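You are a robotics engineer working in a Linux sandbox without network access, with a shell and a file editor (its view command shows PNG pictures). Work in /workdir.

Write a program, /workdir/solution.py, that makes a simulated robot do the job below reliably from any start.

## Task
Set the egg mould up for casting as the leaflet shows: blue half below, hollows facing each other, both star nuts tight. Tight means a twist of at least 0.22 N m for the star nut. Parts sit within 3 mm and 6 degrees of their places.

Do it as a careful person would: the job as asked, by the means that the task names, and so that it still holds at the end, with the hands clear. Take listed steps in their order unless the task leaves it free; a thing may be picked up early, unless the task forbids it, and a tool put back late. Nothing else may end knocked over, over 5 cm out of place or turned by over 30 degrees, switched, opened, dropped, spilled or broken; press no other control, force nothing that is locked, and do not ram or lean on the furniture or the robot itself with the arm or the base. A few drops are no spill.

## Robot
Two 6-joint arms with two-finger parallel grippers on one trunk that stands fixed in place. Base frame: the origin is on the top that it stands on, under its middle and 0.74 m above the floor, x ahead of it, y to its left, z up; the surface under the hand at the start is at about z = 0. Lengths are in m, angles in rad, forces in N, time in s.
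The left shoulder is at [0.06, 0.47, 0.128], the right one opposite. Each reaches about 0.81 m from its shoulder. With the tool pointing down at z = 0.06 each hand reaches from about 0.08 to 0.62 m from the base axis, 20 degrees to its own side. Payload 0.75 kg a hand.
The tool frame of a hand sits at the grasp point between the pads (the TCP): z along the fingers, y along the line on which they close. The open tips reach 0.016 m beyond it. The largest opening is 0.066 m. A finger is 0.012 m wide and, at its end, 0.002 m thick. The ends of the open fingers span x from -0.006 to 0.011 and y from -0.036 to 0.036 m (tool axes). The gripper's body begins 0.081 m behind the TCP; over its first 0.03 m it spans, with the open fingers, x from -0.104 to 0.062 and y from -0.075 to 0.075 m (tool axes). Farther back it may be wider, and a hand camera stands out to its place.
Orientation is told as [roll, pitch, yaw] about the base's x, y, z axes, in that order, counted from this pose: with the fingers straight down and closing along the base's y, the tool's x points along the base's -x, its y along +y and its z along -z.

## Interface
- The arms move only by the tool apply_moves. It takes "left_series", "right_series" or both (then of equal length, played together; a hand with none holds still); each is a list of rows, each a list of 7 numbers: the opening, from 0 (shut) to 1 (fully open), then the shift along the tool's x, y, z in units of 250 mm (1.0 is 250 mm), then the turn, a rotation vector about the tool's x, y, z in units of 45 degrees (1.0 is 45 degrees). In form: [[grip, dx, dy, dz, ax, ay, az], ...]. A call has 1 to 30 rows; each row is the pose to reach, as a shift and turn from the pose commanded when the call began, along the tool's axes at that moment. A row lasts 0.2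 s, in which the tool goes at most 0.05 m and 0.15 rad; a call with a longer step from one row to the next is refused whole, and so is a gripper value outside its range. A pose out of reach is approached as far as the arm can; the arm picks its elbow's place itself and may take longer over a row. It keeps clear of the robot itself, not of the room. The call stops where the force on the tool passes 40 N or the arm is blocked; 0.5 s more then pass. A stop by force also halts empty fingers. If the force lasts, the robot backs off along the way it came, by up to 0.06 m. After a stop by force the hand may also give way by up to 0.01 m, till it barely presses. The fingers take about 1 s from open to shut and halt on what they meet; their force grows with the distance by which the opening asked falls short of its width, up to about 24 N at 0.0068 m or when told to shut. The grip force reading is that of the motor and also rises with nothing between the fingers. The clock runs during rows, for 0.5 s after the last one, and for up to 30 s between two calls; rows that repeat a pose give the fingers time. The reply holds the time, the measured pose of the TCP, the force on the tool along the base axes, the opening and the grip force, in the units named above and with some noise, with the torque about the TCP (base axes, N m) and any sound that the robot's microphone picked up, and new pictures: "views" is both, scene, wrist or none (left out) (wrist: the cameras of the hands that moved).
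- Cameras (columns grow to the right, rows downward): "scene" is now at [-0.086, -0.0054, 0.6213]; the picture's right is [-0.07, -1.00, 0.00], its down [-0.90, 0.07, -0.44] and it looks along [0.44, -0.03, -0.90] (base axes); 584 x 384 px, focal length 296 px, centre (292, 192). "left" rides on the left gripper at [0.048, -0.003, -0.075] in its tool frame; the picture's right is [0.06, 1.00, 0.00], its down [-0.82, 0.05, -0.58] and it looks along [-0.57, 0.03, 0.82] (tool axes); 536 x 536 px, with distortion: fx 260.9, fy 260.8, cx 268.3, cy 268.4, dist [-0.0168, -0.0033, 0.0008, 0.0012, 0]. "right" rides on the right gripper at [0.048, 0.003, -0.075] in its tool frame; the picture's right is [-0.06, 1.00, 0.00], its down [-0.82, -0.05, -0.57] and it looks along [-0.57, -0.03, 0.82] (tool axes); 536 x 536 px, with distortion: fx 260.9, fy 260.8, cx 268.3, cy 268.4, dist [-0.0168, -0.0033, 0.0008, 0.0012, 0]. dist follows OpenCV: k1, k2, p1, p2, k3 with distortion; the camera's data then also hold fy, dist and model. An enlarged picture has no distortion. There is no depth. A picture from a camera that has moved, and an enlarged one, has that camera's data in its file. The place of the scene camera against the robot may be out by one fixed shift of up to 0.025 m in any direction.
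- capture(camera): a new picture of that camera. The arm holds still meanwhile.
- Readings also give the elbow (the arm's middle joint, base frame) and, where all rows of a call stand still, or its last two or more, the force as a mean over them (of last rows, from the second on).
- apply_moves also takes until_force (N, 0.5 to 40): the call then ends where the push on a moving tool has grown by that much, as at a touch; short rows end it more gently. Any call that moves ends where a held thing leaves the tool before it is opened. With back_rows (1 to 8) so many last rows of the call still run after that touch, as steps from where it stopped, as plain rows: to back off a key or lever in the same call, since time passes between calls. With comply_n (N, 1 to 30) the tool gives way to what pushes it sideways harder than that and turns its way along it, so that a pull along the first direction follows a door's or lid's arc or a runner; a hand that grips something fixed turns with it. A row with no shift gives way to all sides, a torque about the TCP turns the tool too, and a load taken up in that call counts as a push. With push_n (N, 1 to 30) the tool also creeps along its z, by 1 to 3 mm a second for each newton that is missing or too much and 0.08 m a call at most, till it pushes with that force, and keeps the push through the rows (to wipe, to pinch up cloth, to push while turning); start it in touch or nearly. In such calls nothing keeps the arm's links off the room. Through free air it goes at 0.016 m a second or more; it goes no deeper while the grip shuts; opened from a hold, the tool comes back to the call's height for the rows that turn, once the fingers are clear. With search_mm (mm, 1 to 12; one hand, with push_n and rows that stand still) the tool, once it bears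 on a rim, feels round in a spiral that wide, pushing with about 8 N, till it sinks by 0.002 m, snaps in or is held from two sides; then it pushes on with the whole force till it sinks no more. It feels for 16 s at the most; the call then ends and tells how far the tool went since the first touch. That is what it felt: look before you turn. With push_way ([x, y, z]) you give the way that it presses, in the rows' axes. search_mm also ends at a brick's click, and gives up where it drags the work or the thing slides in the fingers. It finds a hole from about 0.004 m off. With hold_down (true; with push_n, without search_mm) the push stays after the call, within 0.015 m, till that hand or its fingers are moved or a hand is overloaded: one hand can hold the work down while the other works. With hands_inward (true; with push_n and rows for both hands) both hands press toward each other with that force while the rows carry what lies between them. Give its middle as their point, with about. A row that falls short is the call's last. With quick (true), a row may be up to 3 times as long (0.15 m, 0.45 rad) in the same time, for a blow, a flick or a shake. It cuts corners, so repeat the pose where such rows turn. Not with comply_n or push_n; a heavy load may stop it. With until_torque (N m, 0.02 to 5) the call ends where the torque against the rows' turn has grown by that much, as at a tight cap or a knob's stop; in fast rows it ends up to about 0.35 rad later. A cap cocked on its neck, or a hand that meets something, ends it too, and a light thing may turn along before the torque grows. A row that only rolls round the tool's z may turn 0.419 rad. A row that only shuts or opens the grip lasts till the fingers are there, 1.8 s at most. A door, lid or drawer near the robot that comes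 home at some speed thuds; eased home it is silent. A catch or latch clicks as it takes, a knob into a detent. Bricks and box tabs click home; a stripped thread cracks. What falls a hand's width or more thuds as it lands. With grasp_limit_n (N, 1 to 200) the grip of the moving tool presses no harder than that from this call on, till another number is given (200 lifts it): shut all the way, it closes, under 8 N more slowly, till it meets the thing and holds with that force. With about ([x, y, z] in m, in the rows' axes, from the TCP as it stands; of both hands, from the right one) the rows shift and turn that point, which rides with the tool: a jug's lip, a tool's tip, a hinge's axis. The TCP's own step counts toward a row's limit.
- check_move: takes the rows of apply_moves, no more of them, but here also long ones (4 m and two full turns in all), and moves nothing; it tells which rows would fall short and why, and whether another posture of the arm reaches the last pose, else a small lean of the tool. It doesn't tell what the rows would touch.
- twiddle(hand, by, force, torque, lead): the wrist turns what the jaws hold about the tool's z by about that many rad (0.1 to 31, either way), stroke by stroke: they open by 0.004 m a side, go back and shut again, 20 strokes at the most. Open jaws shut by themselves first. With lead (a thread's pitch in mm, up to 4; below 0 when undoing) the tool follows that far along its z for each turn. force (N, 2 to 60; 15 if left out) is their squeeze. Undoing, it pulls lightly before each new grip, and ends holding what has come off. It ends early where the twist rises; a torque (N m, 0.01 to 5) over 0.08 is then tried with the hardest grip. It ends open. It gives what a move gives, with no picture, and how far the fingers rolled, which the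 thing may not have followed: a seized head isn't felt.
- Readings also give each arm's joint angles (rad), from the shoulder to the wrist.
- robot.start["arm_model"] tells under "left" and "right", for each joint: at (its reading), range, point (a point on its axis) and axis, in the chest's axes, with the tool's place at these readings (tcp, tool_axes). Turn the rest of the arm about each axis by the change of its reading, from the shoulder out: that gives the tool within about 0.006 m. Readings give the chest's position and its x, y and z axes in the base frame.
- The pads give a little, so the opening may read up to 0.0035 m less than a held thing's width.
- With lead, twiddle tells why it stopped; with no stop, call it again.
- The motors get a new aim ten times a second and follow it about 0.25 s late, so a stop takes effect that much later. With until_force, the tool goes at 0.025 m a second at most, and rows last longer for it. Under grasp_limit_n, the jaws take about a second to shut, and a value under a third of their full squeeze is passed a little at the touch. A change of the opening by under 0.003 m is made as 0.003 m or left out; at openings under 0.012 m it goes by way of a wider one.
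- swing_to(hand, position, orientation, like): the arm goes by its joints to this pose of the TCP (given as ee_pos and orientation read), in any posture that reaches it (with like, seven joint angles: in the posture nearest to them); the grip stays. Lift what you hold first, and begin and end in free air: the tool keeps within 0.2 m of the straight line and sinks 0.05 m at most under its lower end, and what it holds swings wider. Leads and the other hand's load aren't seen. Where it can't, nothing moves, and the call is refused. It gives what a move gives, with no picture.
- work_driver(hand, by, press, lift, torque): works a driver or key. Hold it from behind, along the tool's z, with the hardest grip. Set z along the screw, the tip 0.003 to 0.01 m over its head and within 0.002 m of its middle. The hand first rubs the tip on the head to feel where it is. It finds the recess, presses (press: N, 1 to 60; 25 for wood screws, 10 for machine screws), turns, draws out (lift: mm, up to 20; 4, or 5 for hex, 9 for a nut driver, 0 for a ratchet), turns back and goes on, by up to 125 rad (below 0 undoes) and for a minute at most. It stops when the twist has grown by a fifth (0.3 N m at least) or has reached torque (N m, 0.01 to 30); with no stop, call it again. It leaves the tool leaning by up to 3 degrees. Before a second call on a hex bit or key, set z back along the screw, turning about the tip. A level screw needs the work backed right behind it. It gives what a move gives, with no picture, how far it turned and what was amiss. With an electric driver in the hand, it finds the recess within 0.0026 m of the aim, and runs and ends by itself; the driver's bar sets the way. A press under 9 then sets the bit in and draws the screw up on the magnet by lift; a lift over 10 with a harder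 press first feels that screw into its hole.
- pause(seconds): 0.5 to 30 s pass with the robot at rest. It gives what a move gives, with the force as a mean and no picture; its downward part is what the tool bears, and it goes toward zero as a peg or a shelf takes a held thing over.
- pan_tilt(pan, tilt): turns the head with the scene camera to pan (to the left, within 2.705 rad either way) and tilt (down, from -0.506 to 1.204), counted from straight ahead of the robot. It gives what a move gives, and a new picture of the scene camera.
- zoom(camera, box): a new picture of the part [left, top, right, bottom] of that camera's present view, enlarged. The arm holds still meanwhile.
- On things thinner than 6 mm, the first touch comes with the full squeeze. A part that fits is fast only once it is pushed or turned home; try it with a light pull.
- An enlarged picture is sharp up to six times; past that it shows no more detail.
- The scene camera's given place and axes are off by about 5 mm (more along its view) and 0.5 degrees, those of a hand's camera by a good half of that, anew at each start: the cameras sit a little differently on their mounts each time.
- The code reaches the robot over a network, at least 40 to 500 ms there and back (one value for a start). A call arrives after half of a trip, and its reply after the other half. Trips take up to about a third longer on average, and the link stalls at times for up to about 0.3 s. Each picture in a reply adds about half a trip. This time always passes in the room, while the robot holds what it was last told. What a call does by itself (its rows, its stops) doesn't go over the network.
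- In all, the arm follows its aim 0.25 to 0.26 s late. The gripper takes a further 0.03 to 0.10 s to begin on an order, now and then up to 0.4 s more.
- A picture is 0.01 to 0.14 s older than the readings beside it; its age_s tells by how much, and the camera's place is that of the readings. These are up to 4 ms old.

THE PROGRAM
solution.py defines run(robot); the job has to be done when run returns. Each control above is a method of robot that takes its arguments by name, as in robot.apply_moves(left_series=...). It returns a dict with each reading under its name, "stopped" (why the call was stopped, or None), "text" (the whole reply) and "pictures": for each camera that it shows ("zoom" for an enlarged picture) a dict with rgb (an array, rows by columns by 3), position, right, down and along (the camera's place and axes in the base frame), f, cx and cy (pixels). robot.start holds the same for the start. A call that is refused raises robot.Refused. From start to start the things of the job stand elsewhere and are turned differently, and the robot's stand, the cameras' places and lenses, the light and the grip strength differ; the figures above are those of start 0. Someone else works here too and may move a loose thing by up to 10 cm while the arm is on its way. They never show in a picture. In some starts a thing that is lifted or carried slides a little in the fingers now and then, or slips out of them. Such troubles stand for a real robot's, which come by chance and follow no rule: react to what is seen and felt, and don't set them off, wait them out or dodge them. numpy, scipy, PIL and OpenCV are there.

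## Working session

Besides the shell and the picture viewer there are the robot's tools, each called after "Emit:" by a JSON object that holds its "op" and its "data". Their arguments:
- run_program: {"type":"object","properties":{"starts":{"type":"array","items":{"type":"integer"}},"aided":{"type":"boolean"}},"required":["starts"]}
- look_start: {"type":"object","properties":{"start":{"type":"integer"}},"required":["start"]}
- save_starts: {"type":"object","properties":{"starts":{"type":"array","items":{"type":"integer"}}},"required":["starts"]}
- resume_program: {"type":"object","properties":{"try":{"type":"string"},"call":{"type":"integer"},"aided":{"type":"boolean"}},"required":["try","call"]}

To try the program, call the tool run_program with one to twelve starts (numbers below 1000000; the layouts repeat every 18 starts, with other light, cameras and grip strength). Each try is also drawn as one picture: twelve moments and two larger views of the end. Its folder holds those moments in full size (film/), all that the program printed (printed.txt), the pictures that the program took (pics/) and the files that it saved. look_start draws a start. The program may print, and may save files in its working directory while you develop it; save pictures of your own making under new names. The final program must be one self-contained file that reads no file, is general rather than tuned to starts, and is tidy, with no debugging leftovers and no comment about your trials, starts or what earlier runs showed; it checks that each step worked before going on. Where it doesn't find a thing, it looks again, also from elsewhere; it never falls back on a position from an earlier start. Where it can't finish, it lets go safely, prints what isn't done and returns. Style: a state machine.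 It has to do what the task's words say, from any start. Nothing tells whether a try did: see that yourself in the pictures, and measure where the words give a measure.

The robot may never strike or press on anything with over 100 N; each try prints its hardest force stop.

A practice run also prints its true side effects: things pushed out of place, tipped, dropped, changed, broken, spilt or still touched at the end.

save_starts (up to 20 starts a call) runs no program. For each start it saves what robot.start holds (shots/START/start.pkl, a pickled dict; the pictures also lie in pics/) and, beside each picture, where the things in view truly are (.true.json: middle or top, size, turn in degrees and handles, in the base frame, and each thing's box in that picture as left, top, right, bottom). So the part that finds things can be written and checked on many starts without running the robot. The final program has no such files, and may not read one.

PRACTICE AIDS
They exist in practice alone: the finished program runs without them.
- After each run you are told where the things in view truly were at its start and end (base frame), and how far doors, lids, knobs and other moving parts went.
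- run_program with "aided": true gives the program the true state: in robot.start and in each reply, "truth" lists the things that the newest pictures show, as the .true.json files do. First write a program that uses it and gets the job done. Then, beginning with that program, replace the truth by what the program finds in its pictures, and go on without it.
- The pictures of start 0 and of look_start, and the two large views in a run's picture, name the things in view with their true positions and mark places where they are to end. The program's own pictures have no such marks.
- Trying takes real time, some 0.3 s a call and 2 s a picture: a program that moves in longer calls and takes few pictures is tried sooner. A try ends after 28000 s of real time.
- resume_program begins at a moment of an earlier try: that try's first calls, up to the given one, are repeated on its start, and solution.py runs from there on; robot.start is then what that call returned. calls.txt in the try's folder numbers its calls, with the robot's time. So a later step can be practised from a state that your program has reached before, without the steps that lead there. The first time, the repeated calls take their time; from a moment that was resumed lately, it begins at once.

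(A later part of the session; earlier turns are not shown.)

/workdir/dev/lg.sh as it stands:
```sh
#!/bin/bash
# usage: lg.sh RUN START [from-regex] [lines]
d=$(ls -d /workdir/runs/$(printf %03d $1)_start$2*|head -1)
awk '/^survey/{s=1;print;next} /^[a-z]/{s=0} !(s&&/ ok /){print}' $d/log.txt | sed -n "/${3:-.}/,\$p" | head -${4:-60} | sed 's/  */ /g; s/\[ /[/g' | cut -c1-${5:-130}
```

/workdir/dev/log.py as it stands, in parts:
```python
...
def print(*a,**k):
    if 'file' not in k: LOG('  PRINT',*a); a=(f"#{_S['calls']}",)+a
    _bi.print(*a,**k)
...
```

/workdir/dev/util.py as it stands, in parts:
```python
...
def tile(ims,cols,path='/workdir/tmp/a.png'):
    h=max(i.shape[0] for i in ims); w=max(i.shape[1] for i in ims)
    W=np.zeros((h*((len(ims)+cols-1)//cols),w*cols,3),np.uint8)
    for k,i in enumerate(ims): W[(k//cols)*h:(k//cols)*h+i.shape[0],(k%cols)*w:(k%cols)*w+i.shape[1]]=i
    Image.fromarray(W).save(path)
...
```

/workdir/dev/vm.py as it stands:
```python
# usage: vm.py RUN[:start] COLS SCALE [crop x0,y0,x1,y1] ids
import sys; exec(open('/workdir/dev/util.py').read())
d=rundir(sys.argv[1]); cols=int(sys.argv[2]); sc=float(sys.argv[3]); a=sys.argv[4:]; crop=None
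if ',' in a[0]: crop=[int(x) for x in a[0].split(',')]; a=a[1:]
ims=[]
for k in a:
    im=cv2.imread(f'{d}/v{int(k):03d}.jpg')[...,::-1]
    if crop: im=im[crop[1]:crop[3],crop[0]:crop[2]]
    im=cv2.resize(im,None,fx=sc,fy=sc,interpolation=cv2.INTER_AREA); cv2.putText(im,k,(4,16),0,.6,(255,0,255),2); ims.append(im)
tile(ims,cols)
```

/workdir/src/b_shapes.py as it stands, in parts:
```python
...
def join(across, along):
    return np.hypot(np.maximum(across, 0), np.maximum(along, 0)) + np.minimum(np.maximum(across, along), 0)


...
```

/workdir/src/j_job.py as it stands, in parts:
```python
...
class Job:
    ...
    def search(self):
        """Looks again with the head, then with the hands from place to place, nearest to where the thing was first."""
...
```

View /workdir/tmp/a.png

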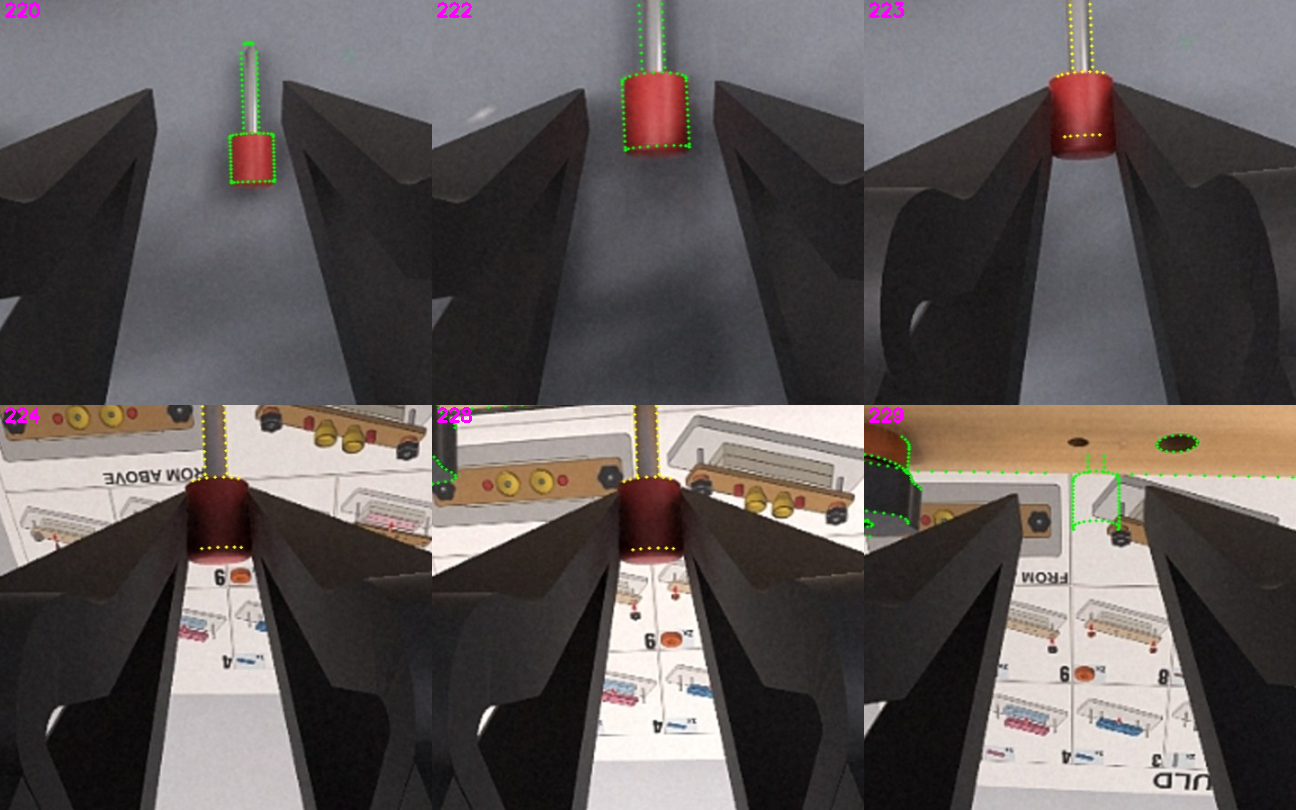

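```bash
cd /workdir && cat > dev/ins.py <<'EOF'
# per insertion: part, heights, pushes, outcome
import sys,re,glob
for d in sorted(glob.glob(f'/workdir/runs/{int(sys.argv[1]):03d}_start*')):
    out=[];part='';on=False;L=open(d+'/log.txt').read().split('\n')
    for l in L:
        w=l.split()
        if not w: continue
        if w[0]=='approach': part=w[4][:3]+w[3][0].upper()
        if l[0]!=' ':
            if w[0]=='insert': on=True; out.append(f'| {part}{w[1]}')
            elif w[0]=='push_home': pass
            elif on: on=False; out.append({'release':'ok','start_nut':'ok','back_off':'BACK'}.get(w[0],w[0].upper()))
        elif on:
            if w[0]=='height': out.append(w[1])
            if w[0]=='PUSH': out.append('SEARCH' if 'search_mm' in l else 'PUSH')
    s=' '.join(out).split('|')
    if len(sys.argv)>2: s=[x for x in s if re.search(sys.argv[2],x)]
    print(d.split('/')[-1],'|'.join(s))
EOF
python3 dev/ins.py 18 "SEARCH|PUSH|BACK|cor|REC"; grep -h "held core" runs/018_start109/log.txt runs/018_start120/log.txt | tr -s ' ' | cut -c1-90; grep -h "PUSH.*search" runs/018_*/log.txt | sed 's/.*_opening/ /' | cut -c1-200
```

```text
018_start108  pinL#160 20.6 SEARCH 20.1 BACK | pinL#171 20.8 SEARCH 20.4 BACK | pinL#182 20.3 SEARCH 19.8 BACK | pinL#206 21.3 SEARCH 20.5 BACK | pinL#235 19.0 SEARCH 6.2 5.3 BACK | corR#848 27.6 SEARCH 23.3 20.4 PUSH -2.5 ok | corL#931 22.8 8.8 -0.8 ok
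018_start109  bluL#87 30.6 11.0 8.4 BACK | bluL#98 32.6 12.7 8.4 BACK | bluL#110 32.4 13.8 8.5 BACK | bluL#126 30.4 11.9 8.6 BACK | staL#448 9.9 SEARCH 8.3 ok | corR#608 21.0 6.3 -0.6 ok | corL#659 21.6 5.9 -1.3 ok 
018_start111 
018_start120  jacR#162 36.6 23.7 PUSH RECOVER | staL#409 15.2 SEARCH 7.4 ok | corR#624 22.0 8.5 -1.3 ok | corR#672 21.9 6.7 -0.5 ok 
 v166 held core pin ok s0.81 n52 u0.9 [ 0.4 -0.1 -1.0][ 0.3 -0.2 -0.2]
 v167 held core pin ok s0.78 n52 u1.1 [ 0.2 -0.2 0.0][-0.1 0.9 0.1]
 v168 held core pin ok s0.71 n51 u0.9 [-0.2 -0.0 0.9][-0.1 0.3 0.1]
 v169 held core pin ok s0.74 n52 u0.9 [-0.2 0.0 0.9][-0.1 0.3 0.1]
 v174 held core pin ok s0.80 n65 u1.9 [ 0.1 1.2 -1.3][0.1 0.7 2.1]
 v177 held core pin ok s0.72 n65 u0.6 [ 0.3 0.0 -0.9][ 0.0 0.2 -0.1]
 v182 held core pin ok s0.88 n51 u1.2 [ 0.3 -0.0 -1.5][-0.1 -0.5 0.0]
 v183 held core pin ok s0.82 n50 u0.7 [ 0.3 0.0 -0.1][ 0.0 0.7 -0.0]
 v184 held core pin ok s0.82 n52 u0.6 [-0.0 0.1 0.4][-0.1 0.3 0.1]
 v185 held core pin ok s0.82 n52 u0.6 [-0.1 0.1 0.6][-0.0 0.2 0.0]
 v167 held core pin ok s0.79 n43 u1.1 [-1.0 -0.1 1.2][0.0 0.7 0.6]
 v168 held core pin ok s0.84 n44 u1.5 [ 0.8 -0.0 -0.7][-0.0 0.5 -0.4]
 v173 held core pin ok s0.83 n51 u0.8 [ 0.8 -0.3 -1.3][ 0.2 0.7 -0.1]
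 v174 held core pin ok s0.78 n48 u0.3 [0.0 0.1 0.0][-0.1 0.2 0.0]
 v175 held core pin ok s0.78 n49 u0.3 [-0.1 0.0 0.1][-0.0 0.2 0.0]
 v176 held core pin ok s0.74 n50 u0.5 [-0.2 -0.0 0.5][-0.1 0.0 0.1]
 v181 held core pin ok s0.89 n67 u0.7 [-0.7 0.0 0.6][ 0.1 -0.0 -0.6]
 v182 held core pin ok s0.84 n67 u1.0 [-0.8 0.0 1.1][-0.0 -0.0 -0.1]
 v187 held core pin ok s0.83 n50 u0.9 [ 0.6 -0.1 -1.6][-0.0 0.8 0.0]
 v188 held core pin ok s0.83 n51 u2.1 [0.3 0.0 1.6][-0.1 -0.4 0.0]
 v189 held core pin ok s0.82 n51 u1.0 [-0.1 -0.0 1.1][ 0.0 -0.1 0.0]
 v190 held core pin ok s0.84 n52 u0.9 [-0.3 -0.0 1.1][ 0.1 -0.0 -0.0]
 ': 0.0418, 'the  tool went since the first touch': [-0.0009, 0.0016, 0.0]}
 ': 0.0418, 'the  tool went since the first touch': [0.0004, 0.0002, -0.0001]}
 ': 0.0418, 'the  tool went since the first touch': [-0.0005, 0.0018, -0.0002]}
 ': 0.0416, 'the  tool went since the first touch': [0.001, 0.0025, -0.0001]}
 ': 0.0416, 'the  tool went since the first touch': [0.0003, 0.0002, -0.0166], 'stopped in row 2 ( hand)': 'it sank and bears again, or is held from two sides; the commanded pose is now the measured o
 ': 0.0126, 'the  tool went since the first touch': [-0.0029, -0.003, -0.0042]}
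 ': 0.0334, 'the  tool went since the first touch': [-0.0013, 0.0012, -0.0015]}
 ': 0.0315, 'the  tool went since the first touch': [-0.0016, 0.0027, -0.0077], 'stops so far': '1, the hardest at 43 N', 'stopped in row 2 ( hand)': 'it sank and bears again, or is held from two side
```

```bash
cd /workdir && dev/lg.sh 18 108 "^approach #1[3-4][0-9].*pink" 62 130 | grep -v "clamp plate\|jacket\|spout\|spacer\|star nut\|pin block\|core pin"
```

```text
approach #138 t238 left pink half seat lean 10 [281.0 204.0 10.9]
 anchor True 3 [-0.4 -0.2 3.9][-0.1 0.7 -0.1]
 v39 base ok s0.94 n52 u1.1 [0.2 -0.4 0.4][-0.5 -0.1 0.1]
 v39 pink half ok s0.86 n136 u1.1 [-0.7 -0.2 1.2][0.1 -0.2 -0.0]
descend #141 t244
 line [-1.1 -2.0 -24.0][0.1 -0.3 0.3] left [0.9 0.8 -0.8][0.3 -0.1 -0.0]
 v40 base ok s0.96 n31 u1.1 [1.0 -0.1 0.3][-0.1 -0.1 0.1]
 v40 pink half ok s0.87 n137 u1.2 [-0.4 -0.1 1.0][0.1 -0.1 0.1]
 line [1.1 0.9 -2.4][0.3 -0.3 0.2] left [0.7 0.4 0.0][0.3 -0.1 0.1]
 line [0.7 0.4 -22.0][0.3 -0.1 0.1] left [0.5 -1.0 0.2][-0.1 -0.0 -0.0]
 v41 pink half ok s0.86 n137 u0.8 [-0.3 0.3 0.5][0.0 0.0 0.0]
grasp #146 t252
 fingers 0 -> 41.8 moved [-0.6 -1.4 0.2][-0.2 0.1 -0.2]
 line [0.0 0.0 45.0][0.0 0.0 0.0] left [-1.3 2.0 2.1][-0.1 -0.2 0.2]
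 v42 held pink half ok s0.83 n136 u1.0 [1.0 -0.0 -1.1][0.0 0.3 0.2]
 v42 base ok s0.96 n49 u1.2 [-0.8 -0.9 0.1][-0.1 0.1 -0.1]
carry_over #149 t257
align #151 t264
 v43 held pink half ok s0.80 n135 u0.6 [0.3 -0.1 -0.4][0.0 0.0 -0.0]
 anchor True 5 [1.7 2.9 -0.9][-0.3 -0.4 0.4]
 v43 base ok s0.96 n64 u0.9 [0.4 -0.8 0.6][-0.0 0.1 -0.2]
 line [1.8 -1.2 -7.3][-0.6 -0.1 -0.6] left [-2.3 -0.1 -0.4][0.0 0.1 -0.1]
 line [-2.3 -0.1 -0.4][0.0 0.1 -0.1] left [0.1 0.7 1.3][-0.1 0.0 0.1]
 v44 held pink half ok s0.82 n136 u0.4 [0.1 -0.0 -0.2][-0.0 -0.0 0.0]
 v44 base ok s0.93 n68 u0.4 [-0.1 -0.2 0.1][-0.0 0.0 0.1]
 line [-0.0 0.3 -3.7][-0.1 0.1 0.1] left [1.4 -1.6 1.1][-0.3 -0.3 0.3]
 line [1.4 -1.6 1.1][-0.3 -0.3 0.3] left [-0.5 1.0 0.0][0.1 0.1 0.0]
 line [-0.5 1.0 0.0][0.1 0.1 0.0] left [0.2 0.0 2.1][-0.2 -0.0 -0.1]
 line [0.2 0.0 2.1][-0.2 -0.0 -0.1] left [0.1 0.4 0.6][-0.1 0.2 0.1]
 v45 held pink half ok s0.82 n136 u0.3 [0.1 -0.0 -0.2][0.0 -0.0 0.0]
 v45 base ok s0.94 n71 u0.6 [0.5 -0.0 0.1][-0.0 -0.1 -0.0]
insert #160 t276
 line [0.5 0.3 -12.3][-0.1 0.1 0.1] left [-1.3 2.4 -9.4][0.8 0.6 0.1] press
 height 20.6
 PUSH {'push_n': 10, 'search_mm': 4} {'_contact_force': [-2.1, 3.3, 3.9], '_moment': [-0.4, -0.08, 0.03], '_opening': 0.0418, 'the
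 height 20.1
back_off #162 t296
 line [-0.5 0.8 10.8][0.6 0.3 0.8] left [-0.1 -3.1 -1.9][-1.1 -0.5 -0.9]
align #163 t298
 v46 held pink half ok s0.80 n136 u3.2 [0.3 0.0 -0.2][0.1 0.9 0.0]
 v46 base ok s0.95 n70 u0.6 [-0.3 -0.2 -0.1][0.1 0.1 0.0]
 line [-0.7 -2.9 -4.0][-1.7 -0.4 -0.8] left [0.5 -0.7 5.4][-0.5 -0.3 -0.3]
 line [0.5 -0.7 5.4][-0.5 -0.3 -0.3] left [0.1 0.3 1.4][-0.3 -0.3 0.3]
 v47 held pink half ok s0.80 n137 u1.0 [0.1 -0.0 -0.2][0.0 0.3 -0.0]
 v47 base ok s0.93 n69 u0.4 [0.1 0.3 0.0][0.1 0.0 -0.0]
 line [0.3 0.3 -3.7][-0.5 -0.3 0.2] left [-0.8 0.7 1.2][-0.1 -0.1 -0.1]
 line [-0.8 0.7 1.2][-0.1 -0.1 -0.1] left [-0.8 -0.1 1.4][-0.3 0.0 0.2]
 line [-0.8 -0.1 1.4][-0.3 0.0 0.2] left [-0.4 0.2 0.9][-0.2 -0.2 -0.1]
 v48 held pink half ok s0.82 n136 u0.6 [0.1 -0.0 -0.2][0.1 0.1 -0.0]
 v48 base ok s0.95 n70 u0.5 [0.2 0.3 -0.0][0.1 0.0 0.1]
insert #171 t308
 line [-0.2 0.3 -12.2][-0.2 -0.2 -0.0] left [-1.9 2.8 -9.4][1.0 0.5 -0.0] press
 height 20.8
 PUSH {'push_n': 10, 'search_mm': 4} {'_contact_force': [-3.2, 4.2, 2.8], '_moment': [-0.41, -0.02, -0.03], '_opening': 0.0418, 't
 height 20.4
back_off #173 t328
```

```bash
cd /workdir && python3 dev/vm.py 18:108 2 0.62 45 48
```

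```text
(no output)
```

View /workdir/tmp/a.png

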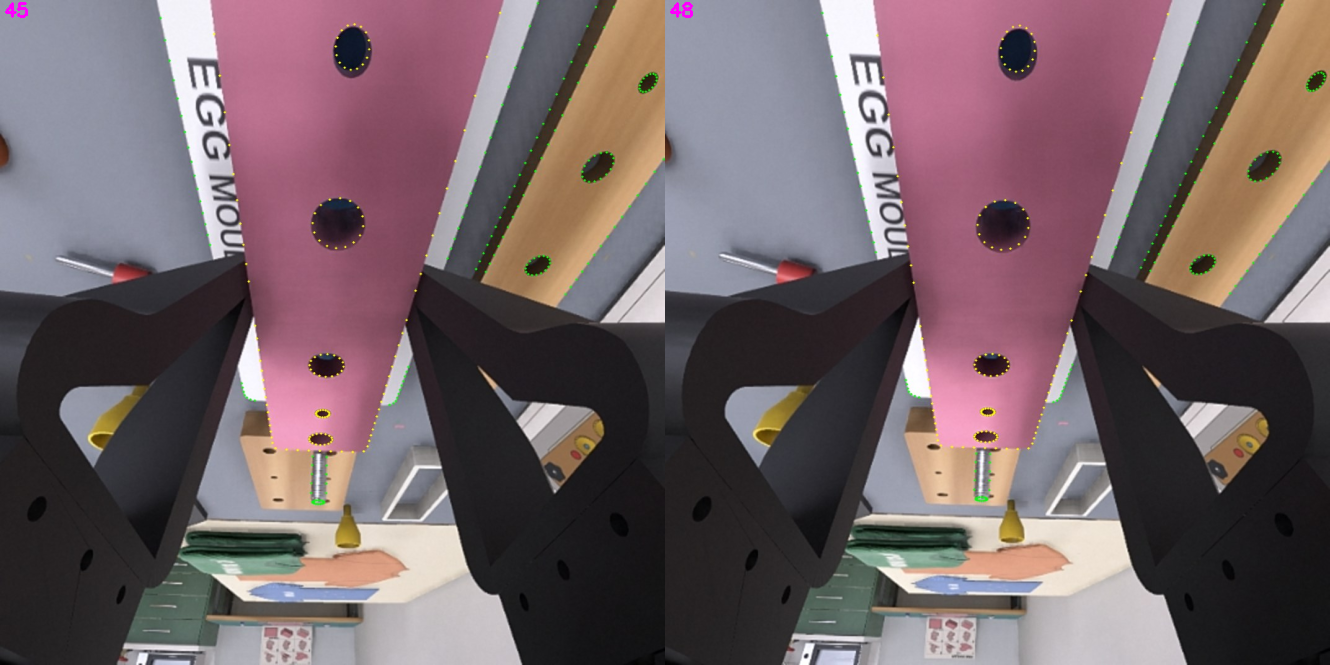

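```bash
cd /workdir && cp solution.py tmp/sol18.py && cat > solution.py <<'EOF'
import numpy as np
def run(robot):
    r=robot.pan_tilt(pan=0.0,tilt=0.95)
    for t in r.get('truth',[]):
        if any(w in t['name'] for w in ('half','guide','base')): print({k:v for k,v in t.items() if k not in('box','handles')})
    robot.zoom(camera='scene',box=[245,135,355,207])
    robot.zoom(camera='scene',box=[290,140,370,192])
    r=robot.capture(camera='left')
    for t in r.get('truth',[]):
        if any(w in t['name'] for w in ('half','guide','base')): print({k:v for k,v in t.items() if k not in('box','handles')})
    print(r['left_ee_pos'])
EOF
sed -n 158,163p runs/018_start108/calls.txt
```

```text
158 273.8 s apply_moves
159 275.6 s apply_moves
160 275.9 s capture
161 278.5 s apply_moves
162 295.6 s apply_moves
163 297.5 s apply_moves
```

Emit:
{"op": "resume_program", "data": {"try": "018_start108", "call": 161, "aided": true}}

```text
start 108: the program crashed; ended at 282 s after 4 calls; force stops 0; side effects: em upper is still touched; picture: runs/019_start108/film.png
truly, at the start (base frame, m): lower mould half middle [0.22, 0.339, 0.011], turned -154.0 degrees; upper mould half middle [0.284, 0.201, 0.011], turned 14.0 degrees; clamp plate middle [0.43, -0.019, 0.005], turned -91.0 degrees; guide pin middle [0.281, -0.234, 0.03], turned -90.0 degrees; mould jacket middle [0.489, 0.295, 0.011], turned 0.0 degrees; spacer middle [0.171, -0.001, 0.005], turned -167.0 degrees; core pin middle [0.203, -0.063, 0.007], turned 72.0 degrees; pouring spout middle [0.183, -0.176, 0.025], turned -179.0 degrees; guide pin middle [0.335, -0.234, 0.03], turned -90.0 degrees; mould jacket middle [0.446, -0.356, 0.011], turned 90.0 degrees; spacer middle [0.091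, -0.03, 0.005], turned 174.0 degrees; core pin middle [0.173, -0.281, 0.007], turned -112.0 degrees; pouring spout middle [0.371, -0.455, 0.025], turned 31.0 degrees; star nut middle [0.187, 0.117, 0.009], turned 19.0 degrees; star nut middle [0.091, -0.156, 0.009], turned -68.0 degrees; mould base middle [0.323, -0.012, 0.049], turned -90.0 degrees
truly, at the end (base frame, m): lower mould half middle [0.323, -0.013, 0.031], turned 90.0 degrees; upper mould half middle [0.325, -0.017, 0.071], turned -90.0 degrees; clamp plate middle [0.43, -0.019, 0.005], turned -91.0 degrees; guide pin middle [0.324, -0.087, 0.034], turned -179.0 degrees; mould jacket middle [0.489, 0.295, 0.011], turned 0.0 degrees; spacer middle [0.171, -0.001, 0.005], turned -167.0 degrees; core pin middle [0.203, -0.063, 0.007], turned 72.0 degrees; pouring spout middle [0.183, -0.176, 0.025], turned -179.0 degrees; mould jacket middle [0.446, -0.356, 0.011], turned 90.0 degrees; spacer middle [0.091, -0.03, 0.005], turned 174.0 degrees; core pin middle [0.173, -0.281, 0.007], turned -112.0 degrees; pouring spout middle [0.371, -0.455, 0.025], turned 31.0 degrees; star nut middle [0.187, 0.117, 0.009], turned 19.0 degrees; star nut middle [0.091, -0.156, 0.009], turned -68.0 degrees; mould base middle [0.323, -0.012, 0.049], turned -90.0 degrees; leaflet middle [0.589, -0.035, 0.133], turned -89.0 degrees
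{'name': 'lower mould half', 'centre': [0.323, -0.013, 0.031], 'size': [0.17, 0.044, 0.022], 'yaw': 90.0, 'tilt': 0, 'foot_top_z': [0.02, 0.042]}
{'name': 'upper mould half', 'centre': [0.325, -0.017, 0.071], 'size': [0.17, 0.044, 0.022], 'yaw': -90.0, 'tilt': 1, 'foot_top_z': [0.06, 0.082]}
{'name': 'guide pin', 'centre': [0.324, -0.087, 0.034], 'size': [0.01, 0.01, 0.052], 'yaw': -179.0, 'tilt': 3, 'foot_top_z': [0.008, 0.06]}
{'name': 'guide pin', 'centre': [0.324, 0.061, 0.034], 'size': [0.01, 0.01, 0.052], 'yaw': -106.0, 'tilt': 3, 'foot_top_z': [0.008, 0.06]}
{'name': 'mould base', 'centre': [0.323, -0.012, 0.049], 'size': [0.3, 0.11, 0.098], 'yaw': -90.0, 'tilt': 0, 'foot_top_z': [0.0, 0.098]}
{'name': 'lower mould half', 'centre': [0.323, -0.013, 0.031], 'size': [0.17, 0.044, 0.022], 'yaw': 90.0, 'tilt': 0, 'foot_top_z': [0.02, 0.042]}
{'name': 'upper mould half', 'centre': [0.325, -0.017, 0.071], 'size': [0.17, 0.044, 0.022], 'yaw': -90.0, 'tilt': 1, 'foot_top_z': [0.06, 0.082]}
{'name': 'guide pin', 'centre': [0.324, -0.087, 0.034], 'size': [0.01, 0.01, 0.052], 'yaw': -179.0, 'tilt': 3, 'foot_top_z': [0.008, 0.06]}
{'name': 'guide pin', 'centre': [0.324, 0.061, 0.034], 'size': [0.01, 0.01, 0.052], 'yaw': -106.0, 'tilt': 3, 'foot_top_z': [0.008, 0.06]}
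{'name': 'mould base', 'centre': [0.323, -0.012, 0.049], 'size': [0.3, 0.11, 0.098], 'yaw': -90.0, 'tilt': 0, 'foot_top_z': [0.0, 0.098]}
Traceback (most recent call last):
  File "solution.py", line 11, in run
    print(r['left_ee_pos'])
          ~^^^^^^^^^^^^^^^
KeyError: 'left_ee_pos'
```

```bash
cd /workdir && cp tmp/sol18.py solution.py; grep -A4 "^inspect" runs/018_start108/log.txt | head -24 | tr -s ' '; grep -n zoom runs/018_start108/calls.txt | head -40 | tr '\n' ' '; ls runs/018_start108/pics | grep -n zoom | grep png | head -50 | tr '\n' ' '
```

```text
inspect #74 t137
 v21 guide pin ok s0.77 n47 u0.5 [0.3 0.1 0.0][0.2 0.0 0.0]
 v21 guide pin ok s0.72 n45 u0.5 [-0.2 -0.2 -0.3][ 0.0 -0.0 0.0]
approach #77 t145 left blue half seat lean 10 [146.9 315.2 11.0]
 anchor True 2 [-0.0 -4.5 -3.9][ 2.8 1.9 -1.2]
--
inspect #101 t174
 v28 guide pin ok s0.78 n47 u0.3 [ 0.2 -0.1 0.0][0.1 0.0 0.0]
 v28 guide pin ok s0.72 n46 u0.4 [-0.2 -0.1 -0.2][-0.1 0.0 0.0]
approach #104 t183 left blue half seat lean 10 [148.0 294.7 11.0]
 v29 blue half ok s0.98 n130 u0.3 [-0.2 -0.2 0.0][-0.1 0.1 -0.2]
--
inspect #219 t424
 v58 blue half ok s0.94 n198 u1.7 [0.0 0.9 0.5][-0.1 -0.4 0.3]
reroute #222 t430
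carry_over #222 t430
align #224 t438
--
inspect #249 t479
 v64 blue half ok s0.94 n193 u1.4 [ 0.3 -1.5 0.6][-0.1 -0.0 0.1]
reroute #252 t486
carry_over #252 t486
put_down #254 t492
--
4:4 9.0 s zoom 5:5 9.5 s zoom 6:6 10.0 s zoom 7:7 10.5 s zoom 8:8 11.1 s zoom 9:9 11.5 s zoom 69:69 137.2 s zoom 70:70 137.8 s zoom 71:71 138.4 s zoom 72:72 138.8 s zoom 73:73 139.3 s zoom 74:74 139.8 s zoom 76:76 145.7 s zoom 77:77 146.2 s zoom 96:96 174.9 s zoom 97:97 175.6 s zoom 98:98 176.1 s zoom 99:99 176.6 s zoom 100:100 177.1 s zoom 101:101 177.6 s zoom 103:103 183.7 s zoom 104:104 184.2 s zoom 214:214 424.9 s zoom 215:215 425.4 s zoom 216:216 425.9 s zoom 217:217 426.5 s zoom 218:218 427.0 s zoom 219:219 427.5 s zoom 221:221 430.9 s zoom 222:222 431.5 s zoom 244:244 480.0 s zoom 245:245 480.5 s zoom 246:246 481.0 s zoom 247:247 481.5 s zoom 248:248 482.0 s zoom 249:249 482.5 s zoom 251:251 485.9 s zoom 252:252 486.4 s zoom 381:381 719.2 s zoom 382:382 719.7 s zoom 10:005_zoom.png 12:006_zoom.png 14:007_zoom.png 16:008_zoom.png 18:009_zoom.png 20:010_zoom.png 60:085_zoom.png 62:086_zoom.png 64:087_zoom.png 66:088_zoom.png 68:089_zoom.png 70:090_zoom.png 74:092_zoom.png 76:093_zoom.png 84:1001_zoom.png 86:1002_zoom.png 92:1009_zoom.png 94:1010_zoom.png 96:1011_zoom.png 98:1012_zoom.png 100:1013_zoom.png 102:1014_zoom.png 106:1016_zoom.png 108:1017_zoom.png 112:1019_zoom.png 114:1020_zoom.png 116:1021_zoom.png 118:1022_zoom.png 120:1023_zoom.png 122:1024_zoom.png 126:1026_zoom.png 128:1027_zoom.png 142:1045_zoom.png 144:1046_zoom.png 146:1047_zoom.png 148:1048_zoom.png 150:1049_zoom.png 152:1050_zoom.png 156:1052_zoom.png 158:1053_zoom.png 162:1055_zoom.png 164:1056_zoom.png 166:1057_zoom.png 168:1058_zoom.png 170:1059_zoom.png 172:1060_zoom.png 176:1062_zoom.png 178:1063_zoom.png 196:1088_zoom.png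 198:1089_zoom.png 
```

```bash
cd /workdir && python3 - <<'EOF'
exec(open('dev/util.py').read())
ims=[cv2.imread(f'runs/018_start108/v{k:03d}.jpg')[...,::-1] for k in (21,58)]
print([i.shape for i in ims])
tile([cv2.resize(i[20:380],None,fx=1.5,fy=1.5,interpolation=cv2.INTER_CUBIC) for i in ims],1)
EOF
```

```text
[(384, 638, 3), (384, 638, 3)]
```

View /workdir/tmp/a.png

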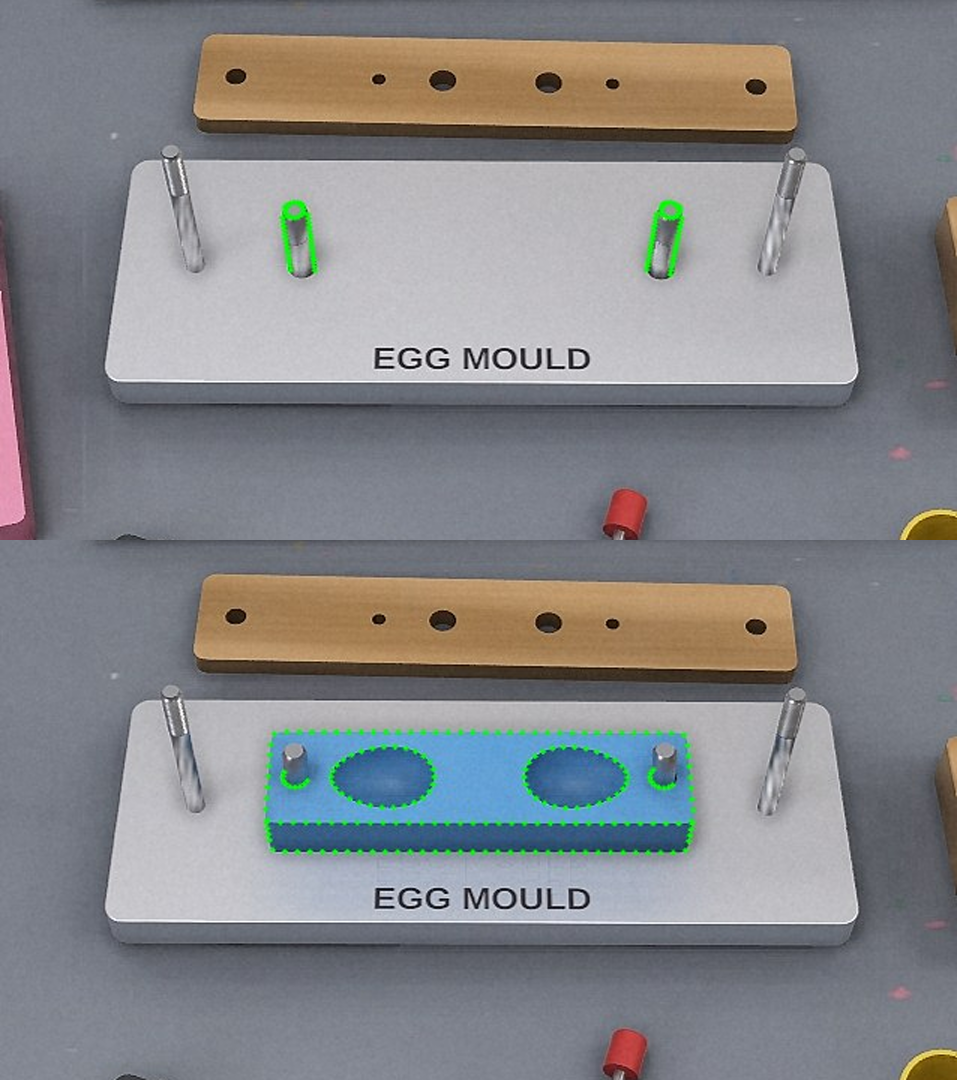

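```bash
cd /workdir && dev/lg.sh 18 120 "^inspect #76" 24 130; grep -A4 "^inspect #15" runs/018_start120/log.txt | tr -s ' '; grep -A5 "^inspect #7" runs/018_start109/log.txt | tr -s ' '
```

```text
inspect #760 t1745
 v215 core pin ok s0.82 n39 u0.7 [-0.1 0.2 -0.6][0.1 0.1 -0.0]
 v215 core pin ok s0.72 n35 u0.7 [-0.2 0.0 -0.5][-0.0 0.2 0.1]
 v215 spout NO s0.07 n122 u0.1 [0.0 -0.0 0.0][0.0 -0.0 0.0]
 PRINT the spout is not to be seen in its place
 v215 spout ok s0.93 n122 u0.8 [-0.1 0.3 0.1][-0.1 -0.2 0.0]
search #764 t1751
survey #764 t1751
 LOCATE spout True 0.64 of 61 at [329.7 -85.4 69.0] tilt 2
inspect #771 t1754
 v217 core pin ok s0.81 n37 u0.7 [-0.0 0.3 -0.6][0.1 0.1 0.0]
 v217 core pin ok s0.70 n43 u0.5 [0.1 -0.1 -0.4][-0.1 0.1 0.0]
 v217 spout ok s0.93 n123 u0.4 [-0.0 0.1 0.2][-0.0 -0.1 0.0]
approach #774 t1762 right spout seat lean 2 [329.8 -85.4 69.1]
 v218 base ok s0.96 n103 u1.9 [-0.1 -0.1 0.5][-0.0 0.9 0.0]
 v218 clamp plate ok s0.93 n144 u1.2 [-0.3 0.2 -0.3][0.2 -0.2 -0.1]
 v218 jacket ok s0.87 n81 u1.2 [-0.1 -0.0 0.3][-0.0 -0.3 -0.0]
 v218 jacket ok s0.99 n35 u2.0 [-1.0 0.2 0.2][0.0 0.0 0.0]
 v218 spout ok s0.97 n103 u3.1 [-8.5 1.5 14.2][-0.2 -1.9 0.0]
 v218 spout ok s0.97 n104 u0.7 [0.0 -0.0 0.4][0.1 -0.1 -0.0]
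 v218 star nut ok s0.88 n26 u1.4 [0.4 -0.1 0.9][0.0 -0.1 -0.1]
 v218 core pin ok s0.65 n36 u1.1 [0.1 -0.1 -0.6][0.0 -0.0 -0.0]
 v218 core pin ok s0.70 n34 u1.2 [0.1 -0.3 -0.5][-0.0 0.1 0.0]
descend #777 t1770
inspect #1513 t2926
 JUMP from s0.82
 v410 core pin ok s0.91 n49 u1.7 [ 3.6 -1.6 -5.2][-0.1 1.0 0.0]
 v410 core pin ok s0.77 n46 u0.4 [ 0.3 -0.2 -0.3][ 0.0 0.0 -0.0]
 v410 spout ok s0.91 n123 u0.7 [0.1 0.2 0.3][ 0.0 -0.1 0.1]
inspect #730 t1521
 v206 core pin ok s0.76 n31 u0.6 [ 0.1 -0.4 -0.3][0.0 0.1 0.0]
 v206 core pin ok s0.78 n32 u1.0 [-0.4 -0.3 -0.6][-0.1 0.1 0.2]
 v206 spout ok s0.93 n114 u0.8 [-0.4 -0.2 0.1][ 0.0 -0.1 -0.0]
 v206 spout ok s0.93 n117 u0.5 [-0.3 -0.2 0.0][-0.0 -0.0 0.0]
report #733 t1528
```

```bash
cd /workdir && grep -n "spout" runs/018_start120/log.txt | awk -F: '$1>1300' | grep -v "star\|core" | sed -n 1,60p | tr -s ' ' | cut -c1-110 | grep -v " ok s0.9. n... u0" | head -40; python3 - <<'EOF'
exec(open('/workdir/dev/util.py').read())
ims=[cv2.imread(f'/workdir/runs/018_start120/v{k:03d}.jpg')[...,::-1] for k in (215,217)]
tile([cv2.resize(i[20:300],None,fx=1.4,fy=1.4,interpolation=cv2.INTER_CUBIC) for i in ims],1)
EOF
```

```text
1322:approach #679 t1616 right spout seat lean 0 [ 480.4 -254.5 25.0]
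1325: EXC Trouble('the spout is not where it was')
1326: PRINT approach: the spout is not where it was
1334: LOCATE spout False 0.35 of 40 at [ 480.4 -254.5 25.0] tilt 0
1338:approach #694 t1635 right spout seat lean 0 [ 189.6 -217.8 25.0]
1343: v196 spout ok s0.95 n101 u1.7 [0.7 0.8 1.4][-0.1 0.1 -0.1]
1353: v197 spout ok s0.96 n107 u1.0 [-0.5 0.1 0.7][-0.0 -0.0 -0.0]
1362: v198 spout ok s0.93 n111 u1.1 [0.3 0.5 0.3][ 0.0 -0.1 -0.0]
1369: v199 held spout ok s0.91 n95 u0.4 [ 0.2 0.3 -0.4][-0.4 0.1 0.0]
1378: v200 held spout ok s0.92 n96 u0.3 [ 0.2 -0.1 -0.2][ 0.1 0.0 -0.0]
1388: v201 held spout ok s0.92 n96 u0.3 [ 0.1 -0.0 -0.2][0.0 0.1 0.0]
1397: v202 held spout ok s0.91 n96 u0.2 [ 0.1 -0.0 -0.1][ 0.0 0.0 -0.0]
1418: v203 spout ok s0.95 n103 u1.4 [0.1 0.8 0.5][-0.1 -0.2 -0.0]
1426: v204 spout ok s0.93 n33 u1.3 [-4.0 0.7 8.0][0.3 1.0 0.0]
1427: LOCATE spout True 0.62 of 60 at [ 328.2 -134.3 71.2] tilt 1
1432:approach #731 t1688 right spout seat lean 1 [ 328.3 -134.4 71.2]
1437: v206 spout ok s0.86 n101 u1.2 [ 0.3 -0.5 0.0][ 0.1 -0.0 -0.0]
1438: v206 spout ok s0.87 n102 u2.7 [-8.0 2.5 11.9][-0.0 -0.8 0.0]
1449: v207 spout ok s0.88 n106 u0.6 [ 0.2 -0.2 0.1][ 0.0 -0.1 -0.0]
1450: v207 spout ok s0.89 n106 u0.9 [0.6 0.1 1.3][-0.0 -0.2 0.0]
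1469: v209 held spout ok s0.86 n92 u0.6 [ 0.3 -0.3 -0.8][ 0.3 0.7 -0.0]
1474: v209 spout NO s0.20 n51 u0.2 [-0.1 0.1 -0.0][-0.0 -0.0 0.0]
1481: v210 held spout ok s0.94 n90 u0.3 [ 0.1 -0.1 -0.3][ 0.1 -0.1 -0.0]
1486: v210 spout NO s0.23 n45 u1.6 [ 0.7 -0.1 0.5][-0.0 0.1 0.0]
1492: v211 held spout ok s0.95 n90 u0.2 [ 0.0 -0.0 -0.1][ 0.1 -0.0 -0.0]
1496: v211 spout NO s0.20 n60 u2.4 [ 1.1 0.5 -0.3][0.0 0.1 0.0]
1500: v212 held spout ok s0.95 n90 u0.1 [ 0.0 0.0 -0.1][ 0.0 0.0 -0.0]
1504: v212 spout NO s0.16 n75 u1.5 [ 0.4 0.4 -0.5][0.0 0.0 0.0]
1508: v213 held spout ok s0.95 n90 u0.1 [ 0.0 0.0 -0.1][-0.0 -0.0 -0.0]
1512: v213 spout NO s0.18 n79 u1.9 [ 0.6 0.4 -0.7][-0.0 0.1 0.0]
1529: v214 spout NO s0.14 n114 u0.7 [ 0.3 0.0 -0.0][-0.0 0.0 0.0]
1535: v215 spout NO s0.07 n122 u0.1 [ 0.0 -0.0 0.0][ 0.0 -0.0 0.0]
1536: PRINT the spout is not to be seen in its place
1543: v216 spout ok s0.97 n29 u0.5 [-0.5 0.4 2.5][ 0.6 1.9 -0.0]
1544: LOCATE spout True 0.64 of 61 at [329.7 -85.4 69.0] tilt 2
1549:approach #774 t1762 right spout seat lean 2 [329.8 -85.4 69.1]
1554: v218 spout ok s0.97 n103 u3.1 [-8.5 1.5 14.2][-0.2 -1.9 0.0]
1565: v219 spout ok s0.89 n104 u1.0 [ 0.6 -0.2 1.6][-0.1 -0.1 -0.0]
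1566: v219 spout ok s0.89 n103 u0.3 [0.0 0.1 0.2][ 0.0 -0.0 -0.0]
1583: v221 held spout ok s0.91 n94 u1.2 [ 1.1 1.1 -1.1][-1.6 0.8 0.0]
```

View /workdir/tmp/a.png

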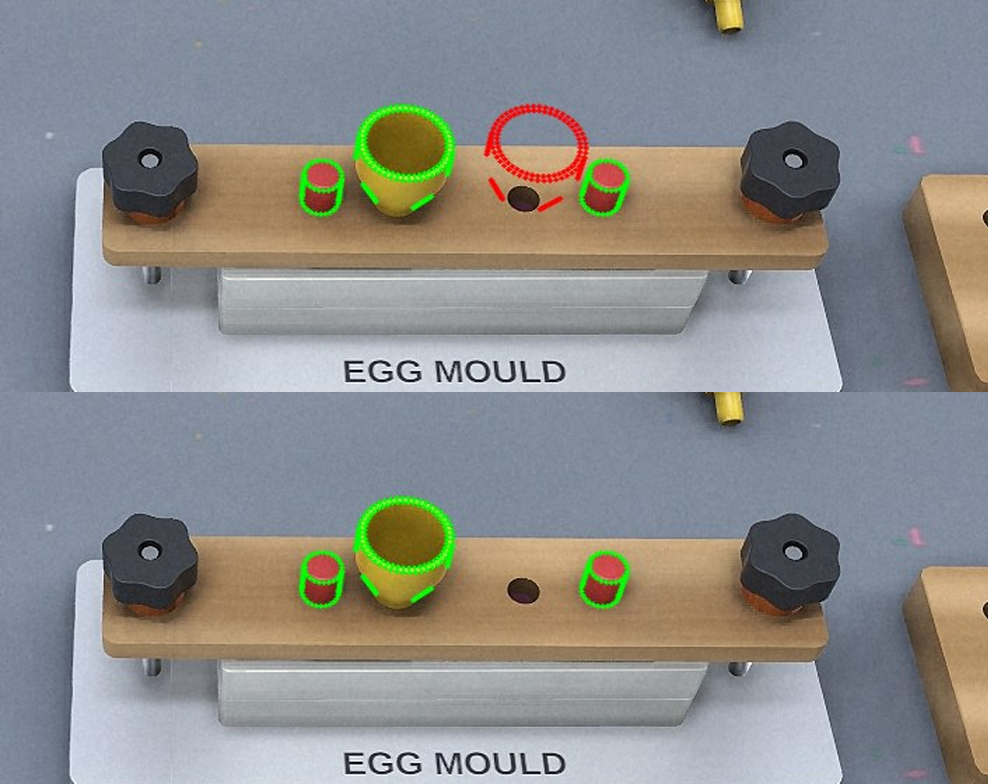

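```bash
cd /workdir && python3 - <<'EOF'
exec(open('/workdir/dev/util.py').read())
im=cv2.imread(f'/workdir/runs/018_start120/v204.jpg')[...,::-1]; print(im.shape)
tile([im[:620,200:1400]],1)
EOF
dev/lg.sh 18 111 "^recover #47[5-9]" 40 120 | grep "LOCATE\|PRINT\|^[a-z]"
```

```text
(707, 1557, 3)
recover #475 t854
survey #477 t858
 PRINT survey: the right arm was stopped: stopped in row 7 (right hand): the held thing left the tool; the commanded pos
recover #478 t861
survey #479 t862
 LOCATE clamp plate True 0.51 of 7 at [389.1 -208.4 5.0] tilt 0
inspect #487 t867
approach #490 t878 right clamp plate seat lean 0 [389.0 -208.4 5.0]
 PRINT approach: the clamp plate is not where it was
recover #493 t884
survey #494 t888
 LOCATE clamp plate True 0.40 of 6 at [372.0 -205.4 33.5] tilt 18
inspect #502 t894
approach #505 t904 right clamp plate seat lean 18 [371.9 -205.4 33.4]
 PRINT approach: the clamp plate is not where it was
recover #508 t911
survey #509 t914
 LOCATE clamp plate True 0.37 of 6 at [389.1 -208.5 5.0] tilt 0
inspect #517 t920
```

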